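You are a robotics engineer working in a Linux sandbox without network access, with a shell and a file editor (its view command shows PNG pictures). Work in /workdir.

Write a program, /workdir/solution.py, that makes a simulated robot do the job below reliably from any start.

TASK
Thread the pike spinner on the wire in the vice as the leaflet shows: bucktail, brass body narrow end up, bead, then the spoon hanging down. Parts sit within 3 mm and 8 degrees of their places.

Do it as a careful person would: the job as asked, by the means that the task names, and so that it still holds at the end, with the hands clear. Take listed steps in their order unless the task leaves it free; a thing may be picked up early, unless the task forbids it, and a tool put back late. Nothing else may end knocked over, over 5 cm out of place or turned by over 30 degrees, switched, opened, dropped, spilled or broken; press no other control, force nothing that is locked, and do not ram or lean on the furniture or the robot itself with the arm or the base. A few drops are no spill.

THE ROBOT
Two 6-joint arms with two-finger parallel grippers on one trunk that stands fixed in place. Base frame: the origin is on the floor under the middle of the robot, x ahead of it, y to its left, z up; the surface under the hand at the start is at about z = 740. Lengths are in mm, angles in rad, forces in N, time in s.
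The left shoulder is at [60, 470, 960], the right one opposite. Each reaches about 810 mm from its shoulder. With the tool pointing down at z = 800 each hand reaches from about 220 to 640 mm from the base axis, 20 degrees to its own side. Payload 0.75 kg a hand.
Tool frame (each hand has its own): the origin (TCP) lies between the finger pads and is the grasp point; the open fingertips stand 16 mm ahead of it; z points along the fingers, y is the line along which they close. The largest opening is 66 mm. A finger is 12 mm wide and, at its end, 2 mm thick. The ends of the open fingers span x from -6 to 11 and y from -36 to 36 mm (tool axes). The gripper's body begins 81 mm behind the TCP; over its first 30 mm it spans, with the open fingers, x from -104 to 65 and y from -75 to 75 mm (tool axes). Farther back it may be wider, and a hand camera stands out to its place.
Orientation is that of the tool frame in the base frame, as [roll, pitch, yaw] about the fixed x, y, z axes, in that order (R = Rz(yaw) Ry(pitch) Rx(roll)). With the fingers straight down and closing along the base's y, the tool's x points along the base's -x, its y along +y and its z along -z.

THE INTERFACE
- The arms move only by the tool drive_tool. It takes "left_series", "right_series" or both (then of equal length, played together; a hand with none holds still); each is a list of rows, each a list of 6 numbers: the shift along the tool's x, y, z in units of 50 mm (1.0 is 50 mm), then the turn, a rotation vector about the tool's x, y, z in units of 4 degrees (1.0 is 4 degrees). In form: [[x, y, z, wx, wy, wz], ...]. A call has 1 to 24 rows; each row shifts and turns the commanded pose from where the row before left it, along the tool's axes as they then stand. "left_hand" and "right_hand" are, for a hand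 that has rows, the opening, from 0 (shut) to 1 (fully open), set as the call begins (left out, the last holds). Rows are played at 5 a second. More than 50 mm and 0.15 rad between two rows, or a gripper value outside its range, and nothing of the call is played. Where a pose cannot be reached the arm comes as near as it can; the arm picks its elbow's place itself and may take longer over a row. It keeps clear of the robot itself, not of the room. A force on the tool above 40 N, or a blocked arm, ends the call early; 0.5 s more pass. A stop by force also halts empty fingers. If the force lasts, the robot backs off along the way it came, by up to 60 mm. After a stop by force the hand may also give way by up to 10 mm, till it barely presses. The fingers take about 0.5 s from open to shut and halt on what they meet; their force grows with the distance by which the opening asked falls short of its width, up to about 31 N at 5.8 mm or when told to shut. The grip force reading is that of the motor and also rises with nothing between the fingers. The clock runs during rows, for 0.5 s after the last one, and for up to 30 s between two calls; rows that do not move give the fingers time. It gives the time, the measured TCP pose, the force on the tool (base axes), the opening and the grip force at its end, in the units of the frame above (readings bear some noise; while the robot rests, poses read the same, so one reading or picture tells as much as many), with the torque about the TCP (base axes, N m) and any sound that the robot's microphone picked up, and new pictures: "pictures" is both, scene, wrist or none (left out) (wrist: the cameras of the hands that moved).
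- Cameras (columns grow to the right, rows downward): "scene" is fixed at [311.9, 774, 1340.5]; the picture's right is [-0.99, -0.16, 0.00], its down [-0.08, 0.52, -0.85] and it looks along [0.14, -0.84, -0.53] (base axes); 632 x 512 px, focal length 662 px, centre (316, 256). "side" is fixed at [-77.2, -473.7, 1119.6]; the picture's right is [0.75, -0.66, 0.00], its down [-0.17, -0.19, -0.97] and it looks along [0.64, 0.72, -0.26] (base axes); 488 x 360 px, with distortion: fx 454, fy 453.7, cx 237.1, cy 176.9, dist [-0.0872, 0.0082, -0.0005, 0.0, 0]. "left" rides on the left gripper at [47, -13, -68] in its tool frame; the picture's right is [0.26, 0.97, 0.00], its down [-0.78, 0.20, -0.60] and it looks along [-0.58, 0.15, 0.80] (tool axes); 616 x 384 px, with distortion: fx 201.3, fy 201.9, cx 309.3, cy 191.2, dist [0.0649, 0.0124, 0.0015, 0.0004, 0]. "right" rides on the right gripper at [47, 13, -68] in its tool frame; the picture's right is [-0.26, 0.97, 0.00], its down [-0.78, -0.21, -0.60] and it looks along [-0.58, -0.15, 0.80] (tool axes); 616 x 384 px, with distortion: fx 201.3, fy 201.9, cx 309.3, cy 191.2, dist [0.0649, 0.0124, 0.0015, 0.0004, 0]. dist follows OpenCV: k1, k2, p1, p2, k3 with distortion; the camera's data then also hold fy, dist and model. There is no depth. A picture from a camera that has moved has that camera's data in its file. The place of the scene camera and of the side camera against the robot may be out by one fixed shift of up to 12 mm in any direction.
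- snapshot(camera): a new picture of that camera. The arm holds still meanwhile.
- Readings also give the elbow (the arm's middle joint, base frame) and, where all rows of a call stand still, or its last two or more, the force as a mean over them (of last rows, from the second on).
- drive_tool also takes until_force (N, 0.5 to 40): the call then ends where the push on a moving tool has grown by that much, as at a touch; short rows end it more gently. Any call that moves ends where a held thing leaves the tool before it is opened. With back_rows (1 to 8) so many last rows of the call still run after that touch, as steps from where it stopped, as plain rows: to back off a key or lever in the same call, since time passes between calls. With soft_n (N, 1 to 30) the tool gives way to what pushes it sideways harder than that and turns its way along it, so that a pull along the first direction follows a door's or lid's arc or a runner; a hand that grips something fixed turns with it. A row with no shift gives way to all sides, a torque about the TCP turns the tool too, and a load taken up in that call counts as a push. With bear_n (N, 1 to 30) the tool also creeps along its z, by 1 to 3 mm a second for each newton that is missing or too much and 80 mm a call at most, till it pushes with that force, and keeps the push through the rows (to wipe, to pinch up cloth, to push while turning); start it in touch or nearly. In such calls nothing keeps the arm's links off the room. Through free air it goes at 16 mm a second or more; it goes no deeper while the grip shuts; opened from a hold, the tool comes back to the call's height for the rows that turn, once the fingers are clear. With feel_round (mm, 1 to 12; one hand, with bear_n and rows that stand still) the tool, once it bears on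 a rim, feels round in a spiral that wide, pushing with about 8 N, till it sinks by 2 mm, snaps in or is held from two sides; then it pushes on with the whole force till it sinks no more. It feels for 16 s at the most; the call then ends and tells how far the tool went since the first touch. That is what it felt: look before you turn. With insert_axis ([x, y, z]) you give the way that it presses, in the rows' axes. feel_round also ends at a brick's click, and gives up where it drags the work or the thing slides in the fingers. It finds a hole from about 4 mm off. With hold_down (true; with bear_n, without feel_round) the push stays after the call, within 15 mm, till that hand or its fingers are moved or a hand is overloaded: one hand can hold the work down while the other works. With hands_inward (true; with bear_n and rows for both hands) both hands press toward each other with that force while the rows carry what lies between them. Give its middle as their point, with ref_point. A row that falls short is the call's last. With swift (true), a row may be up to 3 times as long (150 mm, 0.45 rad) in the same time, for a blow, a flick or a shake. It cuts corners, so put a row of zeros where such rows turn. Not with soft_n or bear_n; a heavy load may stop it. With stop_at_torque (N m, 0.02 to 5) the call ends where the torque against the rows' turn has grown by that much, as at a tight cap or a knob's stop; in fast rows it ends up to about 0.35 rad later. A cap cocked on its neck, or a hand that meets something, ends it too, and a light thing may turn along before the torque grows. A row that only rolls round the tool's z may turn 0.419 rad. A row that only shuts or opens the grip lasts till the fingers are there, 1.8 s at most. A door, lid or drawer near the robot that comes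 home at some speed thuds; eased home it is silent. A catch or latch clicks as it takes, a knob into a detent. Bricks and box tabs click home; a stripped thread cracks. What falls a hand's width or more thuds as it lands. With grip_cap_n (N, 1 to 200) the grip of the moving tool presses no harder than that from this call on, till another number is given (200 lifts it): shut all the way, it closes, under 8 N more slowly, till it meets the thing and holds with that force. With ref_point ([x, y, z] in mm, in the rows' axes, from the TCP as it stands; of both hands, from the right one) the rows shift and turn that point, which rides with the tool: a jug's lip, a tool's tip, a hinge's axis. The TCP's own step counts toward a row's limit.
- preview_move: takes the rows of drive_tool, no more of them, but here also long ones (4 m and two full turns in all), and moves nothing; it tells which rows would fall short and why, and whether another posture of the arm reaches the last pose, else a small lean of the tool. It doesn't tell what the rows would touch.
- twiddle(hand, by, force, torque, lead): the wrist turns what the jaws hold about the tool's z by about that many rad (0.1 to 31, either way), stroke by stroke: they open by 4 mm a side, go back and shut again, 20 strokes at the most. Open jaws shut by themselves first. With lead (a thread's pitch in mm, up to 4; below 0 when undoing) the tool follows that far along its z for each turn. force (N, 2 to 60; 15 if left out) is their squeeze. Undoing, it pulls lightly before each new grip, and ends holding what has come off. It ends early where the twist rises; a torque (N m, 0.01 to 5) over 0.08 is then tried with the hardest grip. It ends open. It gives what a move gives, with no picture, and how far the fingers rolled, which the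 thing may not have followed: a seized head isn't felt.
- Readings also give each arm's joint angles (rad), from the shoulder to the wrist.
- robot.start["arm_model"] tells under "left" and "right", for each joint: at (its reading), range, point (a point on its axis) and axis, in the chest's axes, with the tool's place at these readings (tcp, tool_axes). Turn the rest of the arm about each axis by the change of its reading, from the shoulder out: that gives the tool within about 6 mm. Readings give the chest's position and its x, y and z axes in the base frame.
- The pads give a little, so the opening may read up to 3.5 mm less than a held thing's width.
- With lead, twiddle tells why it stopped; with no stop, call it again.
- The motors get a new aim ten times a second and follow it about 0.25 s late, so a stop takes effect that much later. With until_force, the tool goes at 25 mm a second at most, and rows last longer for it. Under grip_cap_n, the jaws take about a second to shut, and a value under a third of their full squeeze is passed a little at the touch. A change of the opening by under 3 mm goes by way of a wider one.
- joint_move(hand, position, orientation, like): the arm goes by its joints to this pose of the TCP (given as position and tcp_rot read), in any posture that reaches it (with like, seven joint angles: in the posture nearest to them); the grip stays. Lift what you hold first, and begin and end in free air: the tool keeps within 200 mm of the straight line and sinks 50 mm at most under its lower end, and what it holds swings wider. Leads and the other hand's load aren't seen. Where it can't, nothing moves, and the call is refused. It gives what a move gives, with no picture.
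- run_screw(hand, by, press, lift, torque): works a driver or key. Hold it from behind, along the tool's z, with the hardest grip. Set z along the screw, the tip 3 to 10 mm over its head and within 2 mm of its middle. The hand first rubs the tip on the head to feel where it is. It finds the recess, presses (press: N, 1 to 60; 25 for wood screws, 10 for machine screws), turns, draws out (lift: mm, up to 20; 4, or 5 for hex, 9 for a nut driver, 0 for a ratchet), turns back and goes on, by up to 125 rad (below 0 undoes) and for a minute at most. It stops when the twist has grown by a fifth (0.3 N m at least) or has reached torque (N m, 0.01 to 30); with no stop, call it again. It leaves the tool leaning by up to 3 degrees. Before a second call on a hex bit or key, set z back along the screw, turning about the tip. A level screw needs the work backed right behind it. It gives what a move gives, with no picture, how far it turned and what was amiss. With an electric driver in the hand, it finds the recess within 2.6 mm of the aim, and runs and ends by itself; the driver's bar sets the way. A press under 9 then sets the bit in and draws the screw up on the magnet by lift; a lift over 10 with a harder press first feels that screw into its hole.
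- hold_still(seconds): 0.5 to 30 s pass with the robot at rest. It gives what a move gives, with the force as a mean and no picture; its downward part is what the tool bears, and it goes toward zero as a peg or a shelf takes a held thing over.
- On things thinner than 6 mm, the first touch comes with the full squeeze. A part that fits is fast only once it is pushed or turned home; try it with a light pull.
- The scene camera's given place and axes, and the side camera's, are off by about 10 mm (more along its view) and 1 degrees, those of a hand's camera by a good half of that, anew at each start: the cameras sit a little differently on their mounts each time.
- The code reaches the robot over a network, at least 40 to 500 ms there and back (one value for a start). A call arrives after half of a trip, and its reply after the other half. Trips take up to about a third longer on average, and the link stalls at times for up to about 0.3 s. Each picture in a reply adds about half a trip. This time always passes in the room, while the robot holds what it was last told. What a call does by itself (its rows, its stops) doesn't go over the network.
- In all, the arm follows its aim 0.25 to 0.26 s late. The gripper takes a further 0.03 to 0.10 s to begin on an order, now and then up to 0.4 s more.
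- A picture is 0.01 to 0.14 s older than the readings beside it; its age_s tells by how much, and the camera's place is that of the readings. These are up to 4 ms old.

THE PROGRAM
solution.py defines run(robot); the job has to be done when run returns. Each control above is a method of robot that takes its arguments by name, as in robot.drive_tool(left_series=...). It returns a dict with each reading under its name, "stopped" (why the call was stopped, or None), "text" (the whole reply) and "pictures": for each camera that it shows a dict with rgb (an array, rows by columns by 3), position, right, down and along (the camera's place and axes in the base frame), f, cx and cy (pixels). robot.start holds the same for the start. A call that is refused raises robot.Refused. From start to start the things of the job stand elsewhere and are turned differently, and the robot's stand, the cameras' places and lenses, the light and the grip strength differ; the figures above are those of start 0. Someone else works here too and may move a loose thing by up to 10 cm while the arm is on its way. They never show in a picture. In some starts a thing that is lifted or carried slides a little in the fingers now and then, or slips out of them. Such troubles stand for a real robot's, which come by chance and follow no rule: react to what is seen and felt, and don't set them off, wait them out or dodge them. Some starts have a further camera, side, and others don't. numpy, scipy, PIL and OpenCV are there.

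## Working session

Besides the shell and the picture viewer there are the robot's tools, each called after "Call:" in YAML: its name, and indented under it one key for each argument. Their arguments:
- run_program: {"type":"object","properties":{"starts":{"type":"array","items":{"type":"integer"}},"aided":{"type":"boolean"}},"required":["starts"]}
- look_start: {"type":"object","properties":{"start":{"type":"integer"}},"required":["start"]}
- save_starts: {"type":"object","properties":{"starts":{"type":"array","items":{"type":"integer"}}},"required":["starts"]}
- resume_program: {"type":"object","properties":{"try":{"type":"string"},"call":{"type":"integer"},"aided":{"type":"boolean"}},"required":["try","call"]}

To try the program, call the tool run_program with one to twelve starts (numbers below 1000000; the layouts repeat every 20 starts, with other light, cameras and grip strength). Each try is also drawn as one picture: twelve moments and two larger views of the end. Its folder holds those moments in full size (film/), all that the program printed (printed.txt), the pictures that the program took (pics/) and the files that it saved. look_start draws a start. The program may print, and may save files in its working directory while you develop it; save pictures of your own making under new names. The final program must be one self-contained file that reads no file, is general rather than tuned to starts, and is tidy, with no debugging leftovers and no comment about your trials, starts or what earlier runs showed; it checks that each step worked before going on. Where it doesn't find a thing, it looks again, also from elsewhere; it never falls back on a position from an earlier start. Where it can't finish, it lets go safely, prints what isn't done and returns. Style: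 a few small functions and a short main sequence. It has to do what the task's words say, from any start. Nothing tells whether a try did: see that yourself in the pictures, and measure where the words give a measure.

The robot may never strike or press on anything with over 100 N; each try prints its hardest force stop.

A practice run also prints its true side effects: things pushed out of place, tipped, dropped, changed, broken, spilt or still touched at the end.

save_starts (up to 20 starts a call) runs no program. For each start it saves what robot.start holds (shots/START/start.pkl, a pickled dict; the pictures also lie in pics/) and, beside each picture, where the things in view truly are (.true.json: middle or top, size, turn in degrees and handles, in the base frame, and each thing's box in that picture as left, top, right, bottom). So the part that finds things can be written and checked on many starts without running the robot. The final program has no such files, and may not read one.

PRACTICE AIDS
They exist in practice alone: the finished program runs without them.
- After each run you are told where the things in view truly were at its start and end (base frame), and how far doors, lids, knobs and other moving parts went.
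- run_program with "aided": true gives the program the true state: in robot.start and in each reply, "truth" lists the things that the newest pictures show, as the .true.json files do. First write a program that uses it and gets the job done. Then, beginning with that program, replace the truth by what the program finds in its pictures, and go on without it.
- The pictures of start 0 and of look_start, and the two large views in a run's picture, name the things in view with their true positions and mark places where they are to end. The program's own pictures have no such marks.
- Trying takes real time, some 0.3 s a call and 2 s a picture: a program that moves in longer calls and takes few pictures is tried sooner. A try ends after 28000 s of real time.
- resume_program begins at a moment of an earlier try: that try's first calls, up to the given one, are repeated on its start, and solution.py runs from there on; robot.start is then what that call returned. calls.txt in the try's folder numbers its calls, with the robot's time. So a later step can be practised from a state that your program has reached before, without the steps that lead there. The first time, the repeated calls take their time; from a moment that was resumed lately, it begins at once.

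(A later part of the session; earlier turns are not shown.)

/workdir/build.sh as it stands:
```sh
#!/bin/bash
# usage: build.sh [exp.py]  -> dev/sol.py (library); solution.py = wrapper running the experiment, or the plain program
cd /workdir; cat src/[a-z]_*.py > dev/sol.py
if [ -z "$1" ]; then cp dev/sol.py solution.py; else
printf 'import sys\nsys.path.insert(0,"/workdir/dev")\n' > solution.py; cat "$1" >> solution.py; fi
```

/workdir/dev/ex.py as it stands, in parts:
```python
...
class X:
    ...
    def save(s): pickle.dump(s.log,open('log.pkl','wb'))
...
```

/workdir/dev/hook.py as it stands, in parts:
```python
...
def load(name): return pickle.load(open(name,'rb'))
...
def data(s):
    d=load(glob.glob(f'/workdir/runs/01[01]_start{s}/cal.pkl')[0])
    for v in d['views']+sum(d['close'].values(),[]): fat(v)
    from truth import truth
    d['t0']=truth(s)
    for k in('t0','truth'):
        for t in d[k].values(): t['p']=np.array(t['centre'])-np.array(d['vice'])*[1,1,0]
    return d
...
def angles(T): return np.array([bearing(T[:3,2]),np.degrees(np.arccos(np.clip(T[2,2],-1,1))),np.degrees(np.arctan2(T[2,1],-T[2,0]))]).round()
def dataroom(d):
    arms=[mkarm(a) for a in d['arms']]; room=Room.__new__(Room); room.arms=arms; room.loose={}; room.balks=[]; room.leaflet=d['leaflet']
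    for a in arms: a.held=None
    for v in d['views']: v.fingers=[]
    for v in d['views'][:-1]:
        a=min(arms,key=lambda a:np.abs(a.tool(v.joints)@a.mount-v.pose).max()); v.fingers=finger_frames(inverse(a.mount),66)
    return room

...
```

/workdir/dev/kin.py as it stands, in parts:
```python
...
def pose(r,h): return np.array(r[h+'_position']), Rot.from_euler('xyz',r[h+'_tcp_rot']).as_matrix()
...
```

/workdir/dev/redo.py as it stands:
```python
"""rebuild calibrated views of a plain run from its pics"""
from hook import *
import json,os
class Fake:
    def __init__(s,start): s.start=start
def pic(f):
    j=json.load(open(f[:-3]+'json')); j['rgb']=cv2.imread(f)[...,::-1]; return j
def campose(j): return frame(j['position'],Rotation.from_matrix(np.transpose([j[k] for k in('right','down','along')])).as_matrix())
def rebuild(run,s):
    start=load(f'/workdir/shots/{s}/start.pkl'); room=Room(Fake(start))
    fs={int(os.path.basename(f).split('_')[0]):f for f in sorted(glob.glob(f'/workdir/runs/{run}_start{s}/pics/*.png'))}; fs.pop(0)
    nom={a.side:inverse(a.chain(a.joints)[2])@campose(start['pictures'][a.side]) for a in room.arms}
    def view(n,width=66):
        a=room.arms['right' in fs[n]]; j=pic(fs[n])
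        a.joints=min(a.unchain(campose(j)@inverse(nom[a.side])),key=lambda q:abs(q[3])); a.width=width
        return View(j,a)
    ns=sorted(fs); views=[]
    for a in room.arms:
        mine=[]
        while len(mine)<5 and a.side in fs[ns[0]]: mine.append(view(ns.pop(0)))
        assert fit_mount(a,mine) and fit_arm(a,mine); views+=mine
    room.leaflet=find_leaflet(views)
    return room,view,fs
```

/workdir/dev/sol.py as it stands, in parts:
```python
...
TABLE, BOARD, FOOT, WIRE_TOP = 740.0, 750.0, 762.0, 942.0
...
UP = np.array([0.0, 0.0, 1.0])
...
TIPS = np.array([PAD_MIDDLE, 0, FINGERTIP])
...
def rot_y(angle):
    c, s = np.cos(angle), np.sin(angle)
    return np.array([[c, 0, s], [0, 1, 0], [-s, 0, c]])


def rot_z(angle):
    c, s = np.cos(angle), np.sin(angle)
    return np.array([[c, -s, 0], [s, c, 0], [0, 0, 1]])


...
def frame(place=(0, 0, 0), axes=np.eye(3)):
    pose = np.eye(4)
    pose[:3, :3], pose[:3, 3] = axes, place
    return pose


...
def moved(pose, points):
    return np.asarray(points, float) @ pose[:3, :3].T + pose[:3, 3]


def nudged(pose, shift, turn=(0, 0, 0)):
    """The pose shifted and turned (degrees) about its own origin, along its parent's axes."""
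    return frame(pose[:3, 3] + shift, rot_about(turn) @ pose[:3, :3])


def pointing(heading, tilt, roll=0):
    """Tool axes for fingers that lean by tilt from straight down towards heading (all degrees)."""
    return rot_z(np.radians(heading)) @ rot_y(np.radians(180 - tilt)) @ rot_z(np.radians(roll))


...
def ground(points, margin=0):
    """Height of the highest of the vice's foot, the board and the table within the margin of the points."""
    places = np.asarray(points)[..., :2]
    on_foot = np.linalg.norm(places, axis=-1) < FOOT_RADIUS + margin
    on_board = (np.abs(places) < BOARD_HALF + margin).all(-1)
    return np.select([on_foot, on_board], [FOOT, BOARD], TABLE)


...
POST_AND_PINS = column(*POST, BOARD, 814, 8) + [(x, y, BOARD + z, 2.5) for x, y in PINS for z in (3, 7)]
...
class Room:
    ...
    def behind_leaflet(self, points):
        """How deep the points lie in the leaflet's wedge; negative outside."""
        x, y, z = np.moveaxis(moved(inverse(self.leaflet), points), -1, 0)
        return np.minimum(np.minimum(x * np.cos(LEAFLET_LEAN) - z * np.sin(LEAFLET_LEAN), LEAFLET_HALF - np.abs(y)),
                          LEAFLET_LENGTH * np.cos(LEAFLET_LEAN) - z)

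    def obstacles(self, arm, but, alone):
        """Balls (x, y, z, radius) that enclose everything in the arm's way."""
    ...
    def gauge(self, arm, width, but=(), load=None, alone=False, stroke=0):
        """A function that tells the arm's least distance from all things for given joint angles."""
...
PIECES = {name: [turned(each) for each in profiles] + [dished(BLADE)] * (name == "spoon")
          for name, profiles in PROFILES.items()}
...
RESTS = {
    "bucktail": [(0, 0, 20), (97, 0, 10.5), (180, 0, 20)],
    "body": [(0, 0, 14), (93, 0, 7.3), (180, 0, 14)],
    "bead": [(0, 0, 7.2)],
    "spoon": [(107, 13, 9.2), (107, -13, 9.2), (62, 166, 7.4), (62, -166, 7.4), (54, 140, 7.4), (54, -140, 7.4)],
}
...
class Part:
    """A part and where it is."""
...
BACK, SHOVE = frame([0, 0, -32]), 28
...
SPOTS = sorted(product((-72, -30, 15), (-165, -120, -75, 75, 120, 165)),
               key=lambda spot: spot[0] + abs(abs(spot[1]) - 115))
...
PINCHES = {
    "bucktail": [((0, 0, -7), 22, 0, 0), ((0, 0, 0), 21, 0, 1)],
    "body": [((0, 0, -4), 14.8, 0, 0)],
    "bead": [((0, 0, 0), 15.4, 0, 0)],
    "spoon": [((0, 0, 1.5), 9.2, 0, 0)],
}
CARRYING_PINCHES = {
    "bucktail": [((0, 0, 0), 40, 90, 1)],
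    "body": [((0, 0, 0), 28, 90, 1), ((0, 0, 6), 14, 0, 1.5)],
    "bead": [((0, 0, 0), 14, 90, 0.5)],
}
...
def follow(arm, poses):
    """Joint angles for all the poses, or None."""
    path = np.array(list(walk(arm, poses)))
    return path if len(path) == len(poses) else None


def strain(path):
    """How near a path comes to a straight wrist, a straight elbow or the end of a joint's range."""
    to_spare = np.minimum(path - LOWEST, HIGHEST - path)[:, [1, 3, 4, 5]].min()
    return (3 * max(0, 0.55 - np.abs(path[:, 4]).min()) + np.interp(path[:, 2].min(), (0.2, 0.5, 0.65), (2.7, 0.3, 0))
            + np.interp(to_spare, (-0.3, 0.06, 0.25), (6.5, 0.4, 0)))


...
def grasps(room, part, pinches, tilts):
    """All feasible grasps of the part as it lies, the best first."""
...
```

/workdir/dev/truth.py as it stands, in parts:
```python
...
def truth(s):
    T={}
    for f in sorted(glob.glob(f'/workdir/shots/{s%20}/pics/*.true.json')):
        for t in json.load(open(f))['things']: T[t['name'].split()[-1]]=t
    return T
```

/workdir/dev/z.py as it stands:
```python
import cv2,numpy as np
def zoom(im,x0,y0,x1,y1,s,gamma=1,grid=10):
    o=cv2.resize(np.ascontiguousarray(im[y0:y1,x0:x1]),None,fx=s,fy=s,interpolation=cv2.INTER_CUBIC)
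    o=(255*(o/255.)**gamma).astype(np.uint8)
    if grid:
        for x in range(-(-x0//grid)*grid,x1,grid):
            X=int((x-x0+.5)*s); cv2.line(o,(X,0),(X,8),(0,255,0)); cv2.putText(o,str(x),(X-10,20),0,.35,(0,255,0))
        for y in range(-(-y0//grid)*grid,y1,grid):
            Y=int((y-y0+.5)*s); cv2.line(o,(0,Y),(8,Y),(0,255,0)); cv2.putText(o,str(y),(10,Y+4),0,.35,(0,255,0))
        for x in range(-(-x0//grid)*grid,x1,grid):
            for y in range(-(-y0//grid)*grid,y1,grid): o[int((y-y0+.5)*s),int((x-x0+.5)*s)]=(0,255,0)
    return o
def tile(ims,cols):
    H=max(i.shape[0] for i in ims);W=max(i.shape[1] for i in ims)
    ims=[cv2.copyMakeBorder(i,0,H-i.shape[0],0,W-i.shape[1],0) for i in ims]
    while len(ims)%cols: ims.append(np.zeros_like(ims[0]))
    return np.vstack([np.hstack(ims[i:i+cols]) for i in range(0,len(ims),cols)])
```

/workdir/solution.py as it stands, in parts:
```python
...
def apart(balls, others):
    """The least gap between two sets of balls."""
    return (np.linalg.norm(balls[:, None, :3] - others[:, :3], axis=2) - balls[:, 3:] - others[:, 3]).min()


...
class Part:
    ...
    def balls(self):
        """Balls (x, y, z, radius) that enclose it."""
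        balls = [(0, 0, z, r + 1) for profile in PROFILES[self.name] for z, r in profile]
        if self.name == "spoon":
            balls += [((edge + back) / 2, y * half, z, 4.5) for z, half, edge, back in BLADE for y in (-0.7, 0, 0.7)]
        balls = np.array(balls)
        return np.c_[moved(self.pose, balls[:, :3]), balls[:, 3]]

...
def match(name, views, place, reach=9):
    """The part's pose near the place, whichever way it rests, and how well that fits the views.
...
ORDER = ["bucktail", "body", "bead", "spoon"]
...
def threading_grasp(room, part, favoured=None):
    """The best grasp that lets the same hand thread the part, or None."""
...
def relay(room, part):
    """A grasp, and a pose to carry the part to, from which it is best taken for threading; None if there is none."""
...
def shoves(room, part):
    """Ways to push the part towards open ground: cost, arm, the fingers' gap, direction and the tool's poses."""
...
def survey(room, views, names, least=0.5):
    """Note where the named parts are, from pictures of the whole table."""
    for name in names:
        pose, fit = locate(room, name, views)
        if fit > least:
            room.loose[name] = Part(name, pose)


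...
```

View /workdir/v/c339.png

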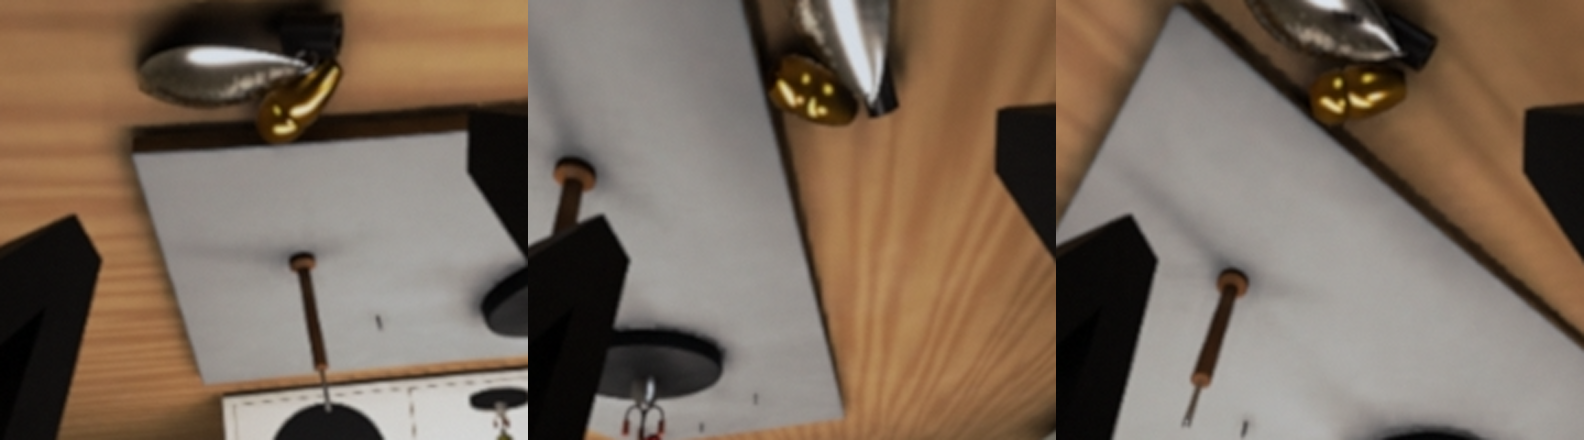

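```bash
cd /workdir; ./build.sh; cmp solution.py dev/plain_v5.py; nproc; cd dev; cat > t90.py <<'E'
from redo import *
room,view,fs=rebuild('062',339)
vs=[view(n) for n in fs if 175<=n<=206]
survey(room,vs,ORDER[1:])
vs=[view(n) for n in (213,216,219)]
for k in ('body','spoon'):
    p,fit=match(k,vs,room.loose[k].pose[:3,3]); print(k,room.loose[k].pose[:3,3],angles(room.loose[k].pose),p[:3,3],angles(p),fit); room.loose[k].pose=p
for a in room.arms: a.robot=None
save('r339.pkl',room)
for k in ('body','spoon'):
    part=room.loose[k]; t=time.time()
    g=threading_grasp(room,part); r=relay(room,part); s=list(shoves(room,part))
    print(k,g and g.cost,r and (r[0].cost,r[1][:3,3]),len(s),time.time()-t)
print(apart(room.loose['body'].balls(),room.loose['spoon'].balls()))
sp=room.loose.pop('spoon'); part=room.loose['body']
g=threading_grasp(room,part); r=relay(room,part); s=list(shoves(room,part))
print('no spoon',g and g.cost,r and (r[0].cost,r[1][:3,3]),len(s))
E
python t90.py; grep -l shoves t*.py; cat ../src/l_turn.py
```

```text
2
body [-123.75 -157.25  748.  ] [139.  96. 174.] [-123.16 -157.78  748.59] [139.  90. 179.] 0.775
spoon [-140.7  -154.64  747.24] [124.  54. 175.] [-142.89 -155.35  747.47] [  96.   62. -144.] 0.5875356125356126
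body None None 0 9.812755584716797
spoon None None 4 7.352704286575317
-2.7229475475696745
no spoon 2.6762519901561985 (np.float64(2.108033002238764), array([ -73.  , -119.61,  757.4 ])) 57
t43.py
t44.py
t61.py
t62.py
t65.py
t66.py
t90.py
# ---------------------------------------------------------------- the parts on the wire

BLADE_WAY, BLADE_LEAN = -90, np.radians(8)


def seated(name, yaw):
    """The parts up to the named one on their seats; the spoon hangs with its blade leaning in."""
    return [Part(each, on_wire(SEAT[each], yaw) @ frame(axes=rot_y(BLADE_LEAN * (each == "spoon"))))
            for each in ORDER[:ORDER.index(name) + 1]]


def stack_shift(view, parts):
    """How well the view shows the parts on the wire, and how far beside their reckoned place."""
    middle = on_wire(np.mean([part.pose[2, 3] for part in parts]))

    def outline(view, _):
        kept = []
        for part in parts:
            others = [other for other in parts if other is not part]
            points, normals = silhouette(part.name, 30, others)(view, inverse(view.pose) @ part.pose)
            kept.append(np.c_[moved(inverse(middle) @ part.pose, points), normals])
        return np.hsplit(np.vstack(kept), [3])

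    shifts = sideways(view, middle[:3, 3], 11)
    scores = outline_scores(outline, [view], middle, shifts) - 0.0003 * (shifts ** 2).sum(1)
    return scores.max(), shifts[scores.argmax()]


def fit_on_seat(name, views):
    """The pose on its seat that fits the part best to the views (the body's either way up), and how well it does."""
    def rough(yaws):
        return max(yaws, key=lambda yaw: sum(stack_shift(view, seated(name, yaw))[0] for view in views))

    yaw = rough(rough(range(0, 360, 12)) + np.arange(-9, 10, 3)) if name == "spoon" else 0
    *below, part = parts = seated(name, yaw)
    for view in views:
        view.pose = nudged(view.pose, -stack_shift(view, parts)[1])
    fits = [refine(silhouette(name, 60, below), views, pose, [0.4, 0.4, 0.4, 1.5, 1.5, 6], 0.5, (3, 2, 2))
            for pose in [part.pose] + [part.pose @ END_FOR_END] * (name == "body")]
    return max(fits, key=lambda fit: fit[1])


def on_seat(room, name):
    """The part's pose if the hands' cameras show it on its seat, or else None."""
    views = []
    for arm in sorted(room.arms, key=lambda arm: np.linalg.norm(arm.tool()[:2, 3])):
        only(room, arm)
        views += look_from(room, arm, (SEAT[name] - 15) * UP, [(heading_of(arm, UP) + 20 * arm.sign, 80)], 130)
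    pose, fit = fit_on_seat(name, views)
    return pose if fit > 0.58 else None


def turns_for(room, grasp, yaw, joints):
    """The yaws through which a hand that holds the spoon on the wire gets its blade nearest to its place."""
    arm, error, options = grasp.arm, wrapped(BLADE_WAY - yaw), []
    clearance = room.gauge(arm, 26, but=["stack", "spoon"], alone=True)

    def free(q):
        back = arm.solve(arm.tool(q) @ BACK, q, bend=0.12)
        return back is not None and (q > LOWEST).all() and (q < HIGHEST).all() and clearance(q) > 8

    for turn in (error, error - 360 * np.sign(error)):
        turns = np.linspace(yaw, yaw + turn, int(abs(turn) / 7) + 2)
        path = takewhile(free, walk(arm, (grasp.tool_for(on_wire(SEAT["spoon"], each)) for each in turns), joints))
        options.append(list(turns[:len(list(path))]))
    return min(options, key=lambda turns: abs(wrapped(BLADE_WAY - turns[-1])) + len(turns) / 10 if turns else 999)


def swivel(grasp, turns):
    """Turn the held spoon about the wire as far as the hand gets, giving way to the wire."""
    centre = (grasp.arm.tool() @ grasp.hold)[:3, 3]
    with suppress(Trouble):
        for turn in turns[1:]:
            centre[:2] -= 0.4 * grasp.arm.go(grasp.tool_for(frame(centre, rot_z(np.radians(turn)))), pace=6)[:2]


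def sleeve_grasp(room, yaw):
    """The grasp on the threaded spoon's sleeve that turns it best, and the yaws it passes."""
    options, spoon = [], Part("spoon", on_wire(SEAT["spoon"], yaw))
    for arm, tilt, side, askew in product(room.arms, (40, 55, 70, 85), (0, 180), range(-30, 31, 10)):
        axes = pointing(side + askew, tilt)
        hold = inverse(frame(2 * UP - axes @ [PAD_MIDDLE, 0, FINGERTIP - 5], axes))
        grasp = Grasp(spoon, arm, hold, 2 * UP, 9.2, 26, abs(askew) / 8 + abs(tilt - 60) / 15)
        tool = grasp.tool_for(spoon.pose)
        path = follow(arm, [tool @ BACK, tool])
        turns = [] if path is None or pinches_blade(grasp.hold) else turns_for(room, grasp, yaw, path[1])
        if len(turns) > 1:
            cost = grasp.cost + 2 * strain(path) + 10 * room.balked(tool)
            options.append((abs(wrapped(BLADE_WAY - turns[-1])) + cost, grasp, turns))
    if not options:
        raise Lost("no hand gets at the spoon to turn it")
    return min(options, key=lambda option: option[0])[1:]


def pinch_on_wire(room, grasp):
    """Shut the fingers on a threaded part; tells whether they hold it."""
    arm, tool = grasp.arm, grasp.tool_for(grasp.rest)
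    parts = seated(grasp.name, bearing(grasp.rest[:3, 0]))
    only(room, arm)
    room.balks.append(tool)
    travel(room, arm, arm.solve(tool @ BACK), 15)
    seen = nudged(tool, stack_shift(arm.look(), parts)[1])
    arm.grip(grasp.opening)
    arm.go(seen @ BACK)
    arm.go(seen @ frame([0, 0, -10]), within=1.5, tries=2)
    arm.go(nudged(tool, stack_shift(arm.look(), parts)[1]), tries=3, pace=4)
    arm.grip(grasp.width + 4)
    arm.grip(0)
    return grasp.holds()


def turn_spoon(room, yaw):
    """Pinch the threaded spoon's sleeve and turn the blade towards its place."""
    grasp, turns = sleeve_grasp(room, yaw)
    if pinch_on_wire(room, grasp):
        swivel(grasp, turns)
        room.balks.clear()
    let_go(grasp.arm)


def unthreading_grasp(room):
    """The best grasp on a body that sits on the wire upside down."""
    options, (point, width, *_) = [], PINCHES["body"][0]
    for arm, tilt in product(room.arms, (60, 75, 90)):
        axes = pointing(0, tilt)
        hold = inverse(frame(moved(END_FOR_END, point) - axes @ [PAD_MIDDLE, 0, FINGERTIP - 7], axes))
        way = best_heading(room, "body", arm, hold)
        if way:
            upright = on_wire(SEAT["body"], spin_for(hold, way[1]))
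            body, cost = Part("body", upright @ END_FOR_END), way[0] + 2 * room.balked(upright @ inverse(hold))
            options.append(Grasp(body, arm, hold @ END_FOR_END, point, width, width + 16, cost))
    if not options:
        raise Lost("the body sits upside down, and no hand gets at it")
    return min(options, key=lambda grasp: grasp.cost)
```

```bash
cd /workdir/dev; cat t61.py; echo ------; cat t65.py; echo -----; cat t66.py; echo ----; cat truth.py; cat par.sh; cat x12.py; ls ../shots | tr '\n' ' '
```

```text
from hook import *
import sys
g0=sol.ground
room=dataroom(data(13))
def D(g): p=moved(g.hold,g.point); return f'{g.arm.side[0]}{g.cost:.1f} x{p[0]-3.2:.0f} d{16-p[2]:.0f}'
m=float(sys.argv[1]); sol.ground=lambda p,margin=0:g0(p,m if margin==3 else margin)
for p in [(-116,23,748),(-117,23,747),(-118,23,748),(-119,23,747),(-120,-70,749),(20,-216.5,747),(20,-218,748),(-40,218,747),(118,100,747)]:
    part=Part('bead',frame(p)); room.loose={'bead':part}; t=time.time()
    g=threading_grasp(room,part); r=(g is None or g.cost>2.5) and relay(room,part)
    print(m,p,(D(g) if g else '-')+(' R '+D(r[0]) if r else ''),len(list(shoves(room,part))),f'{time.time()-t:.0f}s',flush=True)
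------
from hook import *
import sys,os
N=int(os.environ.get('N',6))
def D(g): p=moved(g.hold,g.point); return f'{g.arm.side[0]}{g.cost:.1f} x{p[0]-3.2:.0f} d{16-p[2]:.0f}'
for s in map(int,sys.argv[1:]):
    d=data(s); room=dataroom(d)
    f=f'/tmp/loose{s}.pkl'
    if os.path.exists(f): room.loose=load(f)
    else: survey(room,d['views'][:-1],ORDER); save(f,room.loose)
    full=dict(room.loose); rng=np.random.default_rng(s)
    for i,k in enumerate(ORDER):
        n=0
        for _ in range(200):
            if n>=N: break
            a,r=rng.uniform(0,2*np.pi),rng.uniform(50,100)
            part=Part(k,nudged(full[k].pose,[r*np.cos(a),r*np.sin(a),0])); b=part.balls()
            room.loose={j:full[j] for j in ORDER[i+1:]}
            g0=ground(full[k].balls()[:,:3].mean(0))
            if np.ptp(np.r_[ground(b[:,:3],6),ground(b[:,:3],-4),g0])>0 or apart(b,room.obstacles(None,[k],True))<8 or room.behind_leaflet(b[:,:3]).max()>-12: continue
            sh=min(np.linalg.norm((moved(arm.base,arm.shoulder)-part.pose[:3,3])[:2]) for arm in room.arms)
            if sh>740: continue
            n+=1; room.loose[k]=part
            if sh<560 and os.environ.get('FAR'): continue
            g=threading_grasp(room,part); r=g is None and relay(room,part); p=not(g or r) and len(list(shoves(room,part)))
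            print(s,k,part.pose[:3,3].round(),f'tilt{angles(part.pose)[1]:.0f} sh{sh:.0f}','G '+D(g) if g else 'R '+D(r[0]) if r else f'S {p}' if p else 'NONE',flush=True)
-----
from hook import *
import sys,os
def D(g): p=moved(g.hold,g.point); return f'{g.arm.side[0]}{g.cost:.1f} w{g.width} x{p[0]-3.2:.0f} d{16-p[2]:.0f}'
exec(os.environ.get('X',''))
C=[(7,'body',(81,-129)),(4,'body',(74,-26)),(7,'body',(-16,-142)),(10,'body',(135,23)),(10,'body',(132,47)),(14,'bead',(104,-49)),(1,'bead',(-90,-320)),(0,'spoon',(-32,-106)),(2,'spoon',(-63,-127)),(12,'spoon',(17,56)),(15,'spoon',(102,72))]
for s,k,xy in C:
    d=data(s); room=dataroom(d); full=load(f'/tmp/loose{s}.pkl'); t=time.time()
    part=Part(k,frame([*xy,full[k].pose[2,3]],full[k].pose[:3,:3])); room.loose={j:full[j] for j in ORDER[ORDER.index(k)+1:]}; room.loose[k]=part
    g=threading_grasp(room,part); r=g is None and relay(room,part); p=not(g or r) and len(list(shoves(room,part)))
    c=grasps(room, part, PINCHES[part.name] + CARRYING_PINCHES.get(part.name, []), range(-180, 180, 12))
    print(s,k,part.pose[:3,3].round(),'G '+D(g) if g else 'R '+D(r[0])+str(r[1][:2,3].round()) if r else f'S {p}' if p else 'NONE',len(c),f'{time.time()-t:.0f}s',flush=True)
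----
import json,glob,numpy as np
def truth(s):
    T={}
    for f in sorted(glob.glob(f'/workdir/shots/{s%20}/pics/*.true.json')):
        for t in json.load(open(f))['things']: T[t['name'].split()[-1]]=t
    return T
export OMP_NUM_THREADS=1 OPENBLAS_NUM_THREADS=1; (python3 $1 0 1 2 3 4 5 6 7 8 9 > /tmp/a.txt 2>&1 &  python3 $1 10 11 12 13 14 15 16 17 18 19 > /tmp/b.txt 2>&1; wait); cat /tmp/a.txt /tmp/b.txt
from tracer import *
def run(robot):
    robot=traced(robot)
    room=Room(robot); sol.survey(room,calibrate(room),ORDER)
    put_on(room,'bucktail')
    for k in range(3):
        if not stands(room.loose['body'].pose): break
        try:
            part,arm=sol.find(room,'body')
            for g in sorted(grasps(room,part,PINCHES['body'],range(-180,180,12)),key=lambda g:g.cost+3*abs(g.hold[2,2]))[:8]:
                h=copy(g); h.rest=g.rest@END_FOR_END; h.hold=g.hold@END_FOR_END
                opts=[o for o in islice(resting_places(room,h),8) if o[0]<1]
                if opts: break
            sol.pick(room,part,g); sol.set_down(room,g,opts[0][1]@END_FOR_END)
        except Trouble as e: print(e); recover(room); break
    m=sol.match; S['flip']=True
    def wrong(name,views,place,reach=9):
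        o=m(name,views,place,reach)
        return (o[0]@END_FOR_END,o[1]) if name=='body' and S['flip'] and not stands(o[0]) else o
    wrong.orig=m.orig; sol.match=wrong
    wrap('unthread_body',before=lambda room: S.update(flip=False))
    try: put_on(room,'body')
    except Trouble as e: print('LOST',e)
    recover(room); print(true('body'))
0 1 10 11 12 13 14 15 16 17 18 19 2 279 3 339 4 5 6 7 8 9 
```

```bash
cd /workdir/dev; cat > t91.py <<'E'
from truth import truth
import numpy as np
for s in range(20):
    t=truth(s); v=np.array(t['vice']['centre'])*[1,1,0]
    print(s,v[:2].round(),*[f"{k[:4]} {(np.array(t[k]['centre'])-v).round().astype(int)} t{t[k]['tilt']}" for k in('bucktail','body','bead','spoon') if k in t])
E
python t91.py; cat ../src/e_cal.py
```

```text
0 [520.  50.] buck [-141   21  760] t0 body [ -97 -108  764] t0 bead [ 49 159 757] t0 spoo [-84 -65 758] t107
1 [520. 150.] buck [ 36 -79 770] t0 body [ -8 118 764] t0 bead [ -25 -257  747] t0 spoo [ -56 -195  758] t107
2 [520.  50.] buck [ 44  96 770] t0 body [  32 -202  764] t0 bead [-59 148 757] t0 spoo [ -82 -159  758] t107
3 [520. -50.] buck [-91 -51 770] t0 body [ -90 -100  764] t0 bead [ 91 205 757] t0 spoo [-142   -8  744] t63
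4 [520.  50.] buck [ 12 251 760] t0 body [101  22 764] t0 bead [ -63 -203  757] t0 spoo [-73  38 758] t107
5 [520. -50.] buck [  2 204 770] t0 body [  13 -235  747] t93 bead [  23 -151  757] t0 spoo [-153   13  744] t62
6 [520. 150.] buck [-98  89 770] t0 body [-100  181  764] t0 bead [-137 -191  747] t0 spoo [ 70  63 758] t107
7 [520. 150.] buck [-24 155 770] t0 body [  16 -180  764] t0 bead [-83 124 757] t0 spoo [ -67 -263  744] t62
8 [570. 100.] buck [-140   69  760] t0 body [-12 102 764] t0 bead [-138 -174  747] t0 spoo [ 60 175 758] t107
9 [520.  50.] buck [-106  -74  770] t0 body [ -22 -157  764] t0 bead [-119 -119  747] t0 spoo [-49 141 758] t107
10 [520.  50.] buck [-97 -84 770] t0 body [148 109 747] t93 bead [ 27 231 747] t0 spoo [-83 -41 758] t107
11 [520. 150.] buck [-145  -98  760] t0 body [-95  72 764] t0 bead [-92 -74 757] t0 spoo [-144 -185  744] t62
12 [520. -50.] buck [-143   33  760] t0 body [-34 155 764] t0 bead [-95 -41 757] t0 spoo [-65 107 758] t107
13 [570.   0.] buck [-56 -72 770] t0 body [-29 218 754] t0 bead [-118   23  747] t0 spoo [ -82 -251  744] t62
14 [520.  50.] buck [-19 151 770] t0 body [-145   28  754] t0 bead [ 90  10 757] t0 spoo [-104  -22  750] t50
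15 [520.  50.] buck [-43  96 771] t0 body [-77 196 764] t0 bead [-104  -21  757] t0 spoo [ 29  83 758] t107
16 [570.   0.] buck [-65 261 750] t93 body [  5 116 764] t0 bead [  19 -218  747] t0 spoo [-113 -145  751] t57
17 [620.  50.] buck [-54 176 770] t0 body [-60 108 764] t0 bead [-120  -71  747] t0 spoo [-130 -202  748] t107
18 [520. -50.] buck [ 138 -125  749] t102 body [  -7 -204  764] t0 bead [-22 233 748] t97 spoo [  24 -155  758] t107
19 [520. 150.] buck [-106    3  770] t0 body [ -69 -208  764] t0 bead [ 72 168 757] t0 spoo [-133 -175  744] t63
# ---------------------------------------------------------------- calibration on the board

BOARD_OUTLINE = drawn_lines(*along_sides([(x * BOARD_HALF[0], y * BOARD_HALF[1], BOARD) for x, y in
                                          ((-1, -1), (1, -1), (1, 1), (-1, 1), (-1, -1))], 6))


def find_board(views):
    """The board's rough pose in the frame in which the views' cameras are given."""
    xs, ys = np.arange(200, 900, 4), np.arange(-550, 600, 4)
    total = 0
    for view in views:
        warmth = sample(view.warmth, view.pixels(plan_grid(xs, ys, BOARD)))
        known = np.isfinite(warmth).astype(np.float32)
        around = cv2.blur(np.nan_to_num(warmth), (15, 15)) / (cv2.blur(known, (15, 15)) + 1e-6)
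        total = total + np.nan_to_num(np.clip(around - warmth, -6, 6))
    options = []
    for yaw in np.radians(np.arange(-30, 31, 2)):
        local = plan_grid(np.arange(-220, 221, 4), np.arange(-260, 261, 4), 0) @ rot_z(yaw)
        inside = (BOARD_HALF - np.abs(local[..., :2])).min(-1)
        match = cv2.matchTemplate(total, (np.sign(inside) * (np.abs(inside) < 20)).astype(np.float32), cv2.TM_CCORR)
        i, j = np.unravel_index(match.argmax(), match.shape)
        options.append((match.max(), xs[i] + 220, ys[j] + 260, yaw))
    _, x, y, yaw = max(options)
    return frame([x, y, 0], rot_z(yaw))


def contrast(view, image, inner, outer, most):
    """How much the image rises from the inner to the outer points, for each set of them."""
    rise = sample(image, view.pixels(outer)) - sample(image, view.pixels(inner))
    return np.nan_to_num(np.clip(rise, -most, most)).mean(-1)


def finger_edges():
    """Points on the open fingers' edges as the hand's own camera sees them, and the edges' directions."""
    points, ways = [], []
    for side in (-1, 1):
        y = side * OPEN / 2
        for edge in ([(13, y + side * 12.5, -9), (8.5, y + side * 1.1, 15)], [(6.5, y, 16), (0, y, 16)],
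                     [(-2.3, y + side * 0.1, 15), (-15.1, y + side * 3.55, -21)]):
            edge_points, edge_ways = along_sides(edge, 1.8)
            points.append(edge_points)
            ways.append(edge_ways * side)
    return np.vstack(points), np.vstack(ways)


def fit_mount(arm, views):
    """Find from the open fingers in its pictures where the camera sits on the hand; tells whether that worked."""
    view = copy(views[0])
    view.light = np.median([each.light for each in views], axis=0)
    outline = drawn_lines(*finger_edges())
    points, normals = outline(view, inverse(arm.mount))
    shifts = 1.6 * np.array(list(product(range(-12, 13), range(-12, 13), range(-24, 25))))
    pixels = view.project(moved(inverse(arm.mount), points) - shifts[:, None])
    outside, inside = (np.log(sample(view.light, pixels + step * normals) + 20) for step in (3, -3))
    rough = arm.mount @ frame(shifts[np.nansum(outside - inside, 1).argmax()])
    x, share = fit_edges([view], "light", outline, lambda x, _: inverse(nudged(rough, x[:3], x[3:])),
                         np.array([3, 3, 3, 0.3, 0.3, 0.3]), (5, 3, 2), 5)
    if share < 0.75:
        return False
    arm.mount = nudged(rough, x[:3], x[3:])
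    return True


def fit_arm(arm, views):
    """Find from the board's edges in its pictures by how much the arm's readings are out; tells whether that worked.

    Besides the lasting errors, each posture may have a small one of its own.
    """
    def placed(x, view):
        model.base, model.offsets, model.flange = nudged(rough, x[:3]), x[3:9], nudged(frame(), x[9:12], x[12:15])
        return inverse(model.tool(view.joints + x[15:].reshape(-1, 6)[views.index(view)]) @ arm.mount)

    for view in views:
        view.pose = arm.chain(view.joints)[2] @ arm.mount
    model, rough = copy(arm), inverse(find_board(views))
    spread = np.repeat([20, 1, 0.04, 0.5, 0.3, 0.001], [2, 1, 6, 3, 3, 6 * len(views)])
    x, share = fit_edges(views, "warmth", BOARD_OUTLINE, placed, spread, (25, 15, 8, 4, 2), 2)
    if share < 0.3:
        return False
    for view in views:
        view.pose, view.fingers = inverse(placed(x, view)), finger_frames(inverse(arm.mount), OPEN)
    arm.base, arm.offsets, arm.flange = model.base, model.offsets, model.flange
    return True


def overview(room, arm, ahead=0, outward=0):
    """Pictures of the board and the table round it, or of a place so far off, from varied postures."""
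    views = []
    for x, y, distance, turn, tilt in ((-60, 190, 290, 25, 15), (40, 150, 330, -25, 25), (40, 40, 330, 20, 45),
                                       (-90, 60, 300, -30, 5), (-60, 120, 300, -10, 55)):
        target = np.array([x + ahead, -arm.sign * (y + outward), BOARD])
        q = viewpoint(room, arm, target, distance, heading_of(arm, target) + arm.sign * turn, tilt, 60)
        if q is not None:
            travel(room, arm, q, 55)
            views.append(arm.look())
    park(room, arm)
    return views


def leaflet_edges(inset):
    """Points along the leaflet's foot and lower sides, so far inside them."""
    up, half = np.array([np.sin(LEAFLET_LEAN), 0, np.cos(LEAFLET_LEAN)]), np.array([0, LEAFLET_HALF - inset, 0])
    foot = inset * up if inset > 0 else np.array([inset, 0, 0])
    return np.vstack([np.linspace(foot - 0.9 * half, foot + 0.9 * half, 24)]
                     + [np.linspace(15 * up + side * half, 100 * up + side * half, 8) for side in (-1, 1)])


def find_leaflet(views):
    """The pose of the middle of the leaflet's front foot."""
    best = np.array([160.0, 0, 0])
    for inset, step, counts in ((8, (6, 10, 2), (10, 6, 8)), (4, (1.5, 3, 0.5), (5, 4, 5))):
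        options = best + step * np.array(list(product(*(range(-n, n + 1) for n in counts))))
        poses = np.array([frame([x, y, TABLE], rot_z(np.radians(yaw))) for x, y, yaw in options])
        inner, outer = (leaflet_edges(depth) @ poses[:, :3, :3].transpose(0, 2, 1) + poses[:, None, :3, 3]
                        for depth in (inset, -inset))
        pick = sum(contrast(view, view.warmth, inner, outer, 40) for view in views).argmax()
        best = options[pick]
    return poses[pick]


def calibrate_arm(room, arm):
    """Calibrate an arm and its camera, from further places if need be; returns the pictures taken."""
    views = []
    for ahead, outward in ((0, 0), (-50, -70), (-20, 70)):
        views += overview(room, arm, ahead, outward)
        if len(views) > 2 and fit_mount(arm, views) and fit_arm(arm, views):
            return views
    raise Lost(f"the {arm.side} camera does not show the board and the fingers")


def calibrate(room):
    """Calibrate both arms against the board and find the leaflet; returns the pictures taken."""
    for arm in room.arms:
        arm.grip(OPEN)
        park(room, arm)
    views = [view for arm in room.arms for view in calibrate_arm(room, arm)]
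    room.leaflet = find_leaflet(views)
    return views
```

```bash
cd /workdir/dev; ls /tmp/loose*.pkl | wc -l; cat > t92.py <<'E'
"""make drop cases: a part lands somewhere and rolls till it meets something"""
from hook import *
import sys,os
def cases(s,N=9):
    d=data(s); room=dataroom(d); f=f'/tmp/loose{s}.pkl'
    if os.path.exists(f): room.loose=load(f)
    else: survey(room,d['views'][:-1],ORDER); save(f,room.loose)
    full=dict(room.loose); rng=np.random.default_rng(s+1000); out=[]
    def state(k,xy,axes,h):
        p=Part(k,frame([*xy,0],axes)); mid=p.balls()[:,:3].mean(0); g=float(ground(mid)); p.pose[2,3]=g+h
        P=moved(p.pose,np.vstack(PIECES[k]))
        hit=None
        if (ground(P)-P[:,2]).max()>1.2: hit='step'
        elif room.behind_leaflet(P).max()>0: hit='leaf'
        elif apart(p.balls(),np.array(POST_AND_PINS))<-1.5: hit='post'
        else:
            for j,o in room.loose.items():
                if apart(p.balls(),o.balls())<-2: hit=j
        return p,hit,g
    while len(out)<N:
        i=rng.choice(4,p=[.2,.35,.35,.1]); k=ORDER[i]; room.loose={j:full[j] for j in ORDER[i+1:] if j in full}
        tilt,roll,h=RESTS[k][rng.integers(6) if k=='spoon' else 0 if k=='bead' else 1]
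        if k=='bead': tilt,h=rng.choice([0,90]),7.5
        a=rng.uniform(0,2*np.pi); axes=rot_z(a+np.pi/2+rng.normal(0,.5))@rot_y(np.radians(tilt))@rot_z(np.radians(roll))
        xy=rng.uniform([-170,-230],[70,230]); p,hit,g=state(k,xy,axes,h)
        if hit or g==FOOT: continue
        for _ in range(int(rng.exponential({'bucktail':30,'body':70,'bead':90,'spoon':15}[k]))):
            xy=xy+[np.cos(a),np.sin(a)]; q,hit,g=state(k,xy,axes,h)
            if hit: break
            p=q
        if p.pose[0,3]<-260 or abs(p.pose[1,3])>400: continue
        if not hit and rng.random()<.6: out.append(None); N+=1; continue
        out.append((s,k,p,hit,dict(room.loose)))
    for a in room.arms: a.robot=None
    save(f'/tmp/room{s}.pkl',room)
    return out
C=sum((cases(s) for s in range(20)),[]); print(len(C),'drawn'); C=[c for c in C if c]; save('drops.pkl',C)
from collections import Counter; print(len(C),Counter(c[3] for c in C))
E
python t92.py
cat > t93.py <<'E'
from hook import *
import sys
C=load('drops.pkl'); m=int(sys.argv[1])
for n,(s,k,part,hit,loose) in enumerate(C):
    if n%2!=m: continue
    room=load(f'/tmp/room{s}.pkl'); room.loose=dict(loose); room.loose[k]=part; t=time.time()
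    g=threading_grasp(room,part); r=g is None and relay(room,part); p=not(g or r) and len(list(shoves(room,part)))
    near=min([apart(part.balls(),o.balls()) for o in loose.values()],default=99)
    print(n,s,k,part.pose[:3,3].round(),angles(part.pose)[:2],hit,f'near{near:.0f}','G' if g else 'R' if r else f'S {p}' if p else 'NONE',f'{time.time()-t:.0f}s',flush=True)
E
export OMP_NUM_THREADS=1 OPENBLAS_NUM_THREADS=1; (timeout 500 python t93.py 0 > /tmp/a.txt 2>&1 & timeout 500 python t93.py 1 > /tmp/b.txt 2>&1; wait); cat /tmp/a.txt /tmp/b.txt > /tmp/drops0.txt; wc -l /tmp/drops0.txt; for k in ' G ' ' R ' ' S ' NONE; do grep -c "$k" /tmp/drops0.txt; done; grep NONE /tmp/drops0.txt
```

```text
20
287 drawn
180 Counter({'step': 87, None: 67, 'post': 18, 'spoon': 8})
180 /tmp/drops0.txt
127
31
5
17
10 1 body [109. -30. 757.] [153.  93.] step near195 NONE 1s
12 1 bead [ 110. -128.  758.] [0. 0.] step near151 NONE 0s
42 4 bucktail [109. -54. 760.] [53. 97.] step near48 NONE 0s
64 7 bead [ 109. -148.  758.] [0. 0.] step near167 NONE 0s
76 8 body [ 110. -128.  757.] [84. 93.] step near234 NONE 0s
126 14 body [ 59.  -0. 757.] [-51.  93.] None near12 NONE 0s
128 14 bead [ 43.  31. 758.] [0. 0.] step near119 NONE 2s
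144 16 bead [ 23.  51. 758.] [53. 90.] None near196 NONE 1s
156 17 bucktail [  3. -83. 760.] [-13.  97.] None near87 NONE 0s
158 17 bead [-26. -45. 758.] [58. 90.] step near158 NONE 0s
176 19 bead [ 110. -122.  758.] [101.  90.] step near225 NONE 0s
55 6 bucktail [  52. -104.  760.] [77. 97.] None near135 NONE 1s
77 8 body [109. -90. 757.] [120.  93.] step near217 NONE 0s
79 8 bead [-118.  -49.  748.] [25. 90.] step near255 NONE 5s
99 11 bead [ -32. -139.  758.] [-10.  90.] post near89 NONE 1s
105 11 body [  69. -102.  757.] [143.  93.] None near134 NONE 1s
179 19 body [101. -36. 757.] [-18.  93.] None near184 NONE 1s
```

```bash
cd /workdir/dev; cat > t94.py <<'E'
from hook import *
import sys
from collections import Counter
def shoves2(room, part, why):
    balls = part.balls()
    middle, others = balls[:, :3].mean(0), room.obstacles(None, [part.name], True)
    for heading in range(0, 360, 15):
        way, side, _ = rot_z(np.radians(heading)).T
        gaps = [apart(balls + np.r_[way * along, 0], others) for along in np.linspace(0, SHOVE, 8)]
        start, end = middle + way * (((balls[:, :3] - middle) @ way - balls[:, 3]).min() - 9), middle + SHOVE * way
        uphill = ground([start, end]).max() > ground(middle)
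        if min(gaps[1:]) < min(gaps[0] - 3, 2) or uphill or room.behind_leaflet(end) > -25:
            why['dir']+=1; continue
        cost = np.linalg.norm(end[:2] - SPOTS, axis=1).min() / 50 - min(gaps[-1], 25) / 10
        for arm, turn, tilt, roll in product(room.arms, range(-150,181,30), (0, 20, 40,55,68), (0, 180)):
            gap = 0 if turn else 0.35 * np.ptp(balls[:, :3] @ side)
            axes = pointing(heading + turn, tilt, roll)
            first = frame([*start[:2], ground(middle) + 4 + abs(tilt) / 11] - axes @ TIPS, axes)
            tools = [nudged(first, ahead * way + up * UP)
                     for ahead, up in ((0, 35), (0, 0), (SHOVE + 4, 0), (SHOVE - 4, 35))]
            path = follow(arm, tools)
            if path is None: why['reach']+=1; continue
            clearance=room.gauge(arm, gap, but=[part.name], alone=True)
            if min(map(clearance, [path[0], *np.linspace(path[1], path[2], 6), path[3]])) > 2.5:
                yield round(cost + strain(path),1), arm.side[0], heading,turn,tilt,roll
            else: why['clear']+=1
C=load('drops.pkl')
for n in [int(l.split()[0]) for l in open('/tmp/drops0.txt') if 'NONE' in l]:
    s,k,part,hit,loose=C[n]
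    room=load(f'/tmp/room{s}.pkl'); room.loose=dict(loose); room.loose[k]=part; t=time.time(); why=Counter()
    o=sorted(shoves2(room,part,why))
    c=grasps(room, part, PINCHES[part.name] + CARRYING_PINCHES.get(part.name, []), range(-180, 180, 12))
    sh=[round(np.linalg.norm((moved(arm.base,arm.shoulder)-part.pose[:3,3])[:2])) for arm in room.arms]
    print(n,s,k,part.pose[:3,3].round(),'sh',sh,'leaf',room.leaflet[0,3].round(),'carry',len(c),len(o),[tuple(map(str,x)) for x in o[:2]],dict(why),f'{time.time()-t:.0f}s',flush=True)
E
python t94.py | tr -d "'"
```

```text
10 1 body [109. -30. 757.] sh [673, 816] leaf 168.0 carry 0 2 [(0.7, l, 285, 0, 40, 0), (1.0, l, 285, 0, 40, 180)] {reach: 5382, clear: 376} 2s
12 1 bead [ 110. -128.  758.] sh [730, 748] leaf 168.0 carry 0 0 [] {reach: 5708, clear: 52} 1s
42 4 bucktail [109. -54. 760.] sh [739, 740] leaf 150.0 carry 0 0 [] {dir: 6, reach: 4301, clear: 19} 1s
64 7 bead [ 109. -148.  758.] sh [743, 740] leaf 154.0 carry 0 0 [] {dir: 6, reach: 4312, clear: 8} 1s
76 8 body [ 110. -128.  757.] sh [796, 760] leaf 164.0 carry 0 0 [] {reach: 5760} 1s
126 14 body [ 59.  -0. 757.] sh [663, 729] leaf 172.0 carry 0 0 [] {dir: 18, reach: 1317, clear: 123} 1s
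128 14 bead [ 43.  31. 758.] sh [631, 741] leaf 172.0 carry 0 4 [(-0.0, l, 120, 150, 40, 180), (0.3, l, 135, 150, 40, 180)] {dir: 17, reach: 1484, clear: 192} 2s
144 16 bead [ 23.  51. 758.] sh [674, 748] leaf 180.0 carry 0 13 [(0.0, l, 150, 150, 40, 0), (-0.0, l, 150, 150, 40, 180)] {reach: 1794, clear: 113, dir: 16} 1s
156 17 bucktail [  3. -83. 760.] sh [757, 714] leaf 186.0 carry 0 2 [(-0.0, r, 15, 0, 40, 180), (0.3, r, 15, 0, 40, 0)] {reach: 2328, clear: 70, dir: 14} 1s
158 17 bead [-26. -45. 758.] sh [710, 716] leaf 186.0 carry 0 0 [] {dir: 16, reach: 1804, clear: 116} 1s
176 19 bead [ 110. -122.  758.] sh [718, 749] leaf 162.0 carry 0 0 [] {reach: 5622, clear: 138} 1s
55 6 bucktail [  52. -104.  760.] sh [662, 726] leaf 157.0 carry 0 0 [] {reach: 3926, clear: 394, dir: 6} 2s
77 8 body [109. -90. 757.] sh [772, 782] leaf 164.0 carry 0 0 [] {reach: 5760} 1s
79 8 bead [-118.  -49.  748.] sh [574, 652] leaf 164.0 carry 0 14 [(-1.6, l, 270, 90, 20, 180), (-1.6, l, 270, 90, 40, 0)] {dir: 18, clear: 464, reach: 962} 5s
99 11 bead [ -32. -139.  758.] sh [624, 640] leaf 160.0 carry 0 0 [] {reach: 3175, clear: 905, dir: 7} 4s
105 11 body [  69. -102.  757.] sh [673, 736] leaf 160.0 carry 0 0 [] {reach: 5376, clear: 384} 2s
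179 19 body [101. -36. 757.] sh [661, 802] leaf 162.0 carry 0 0 [] {reach: 5321, clear: 439} 3s
```

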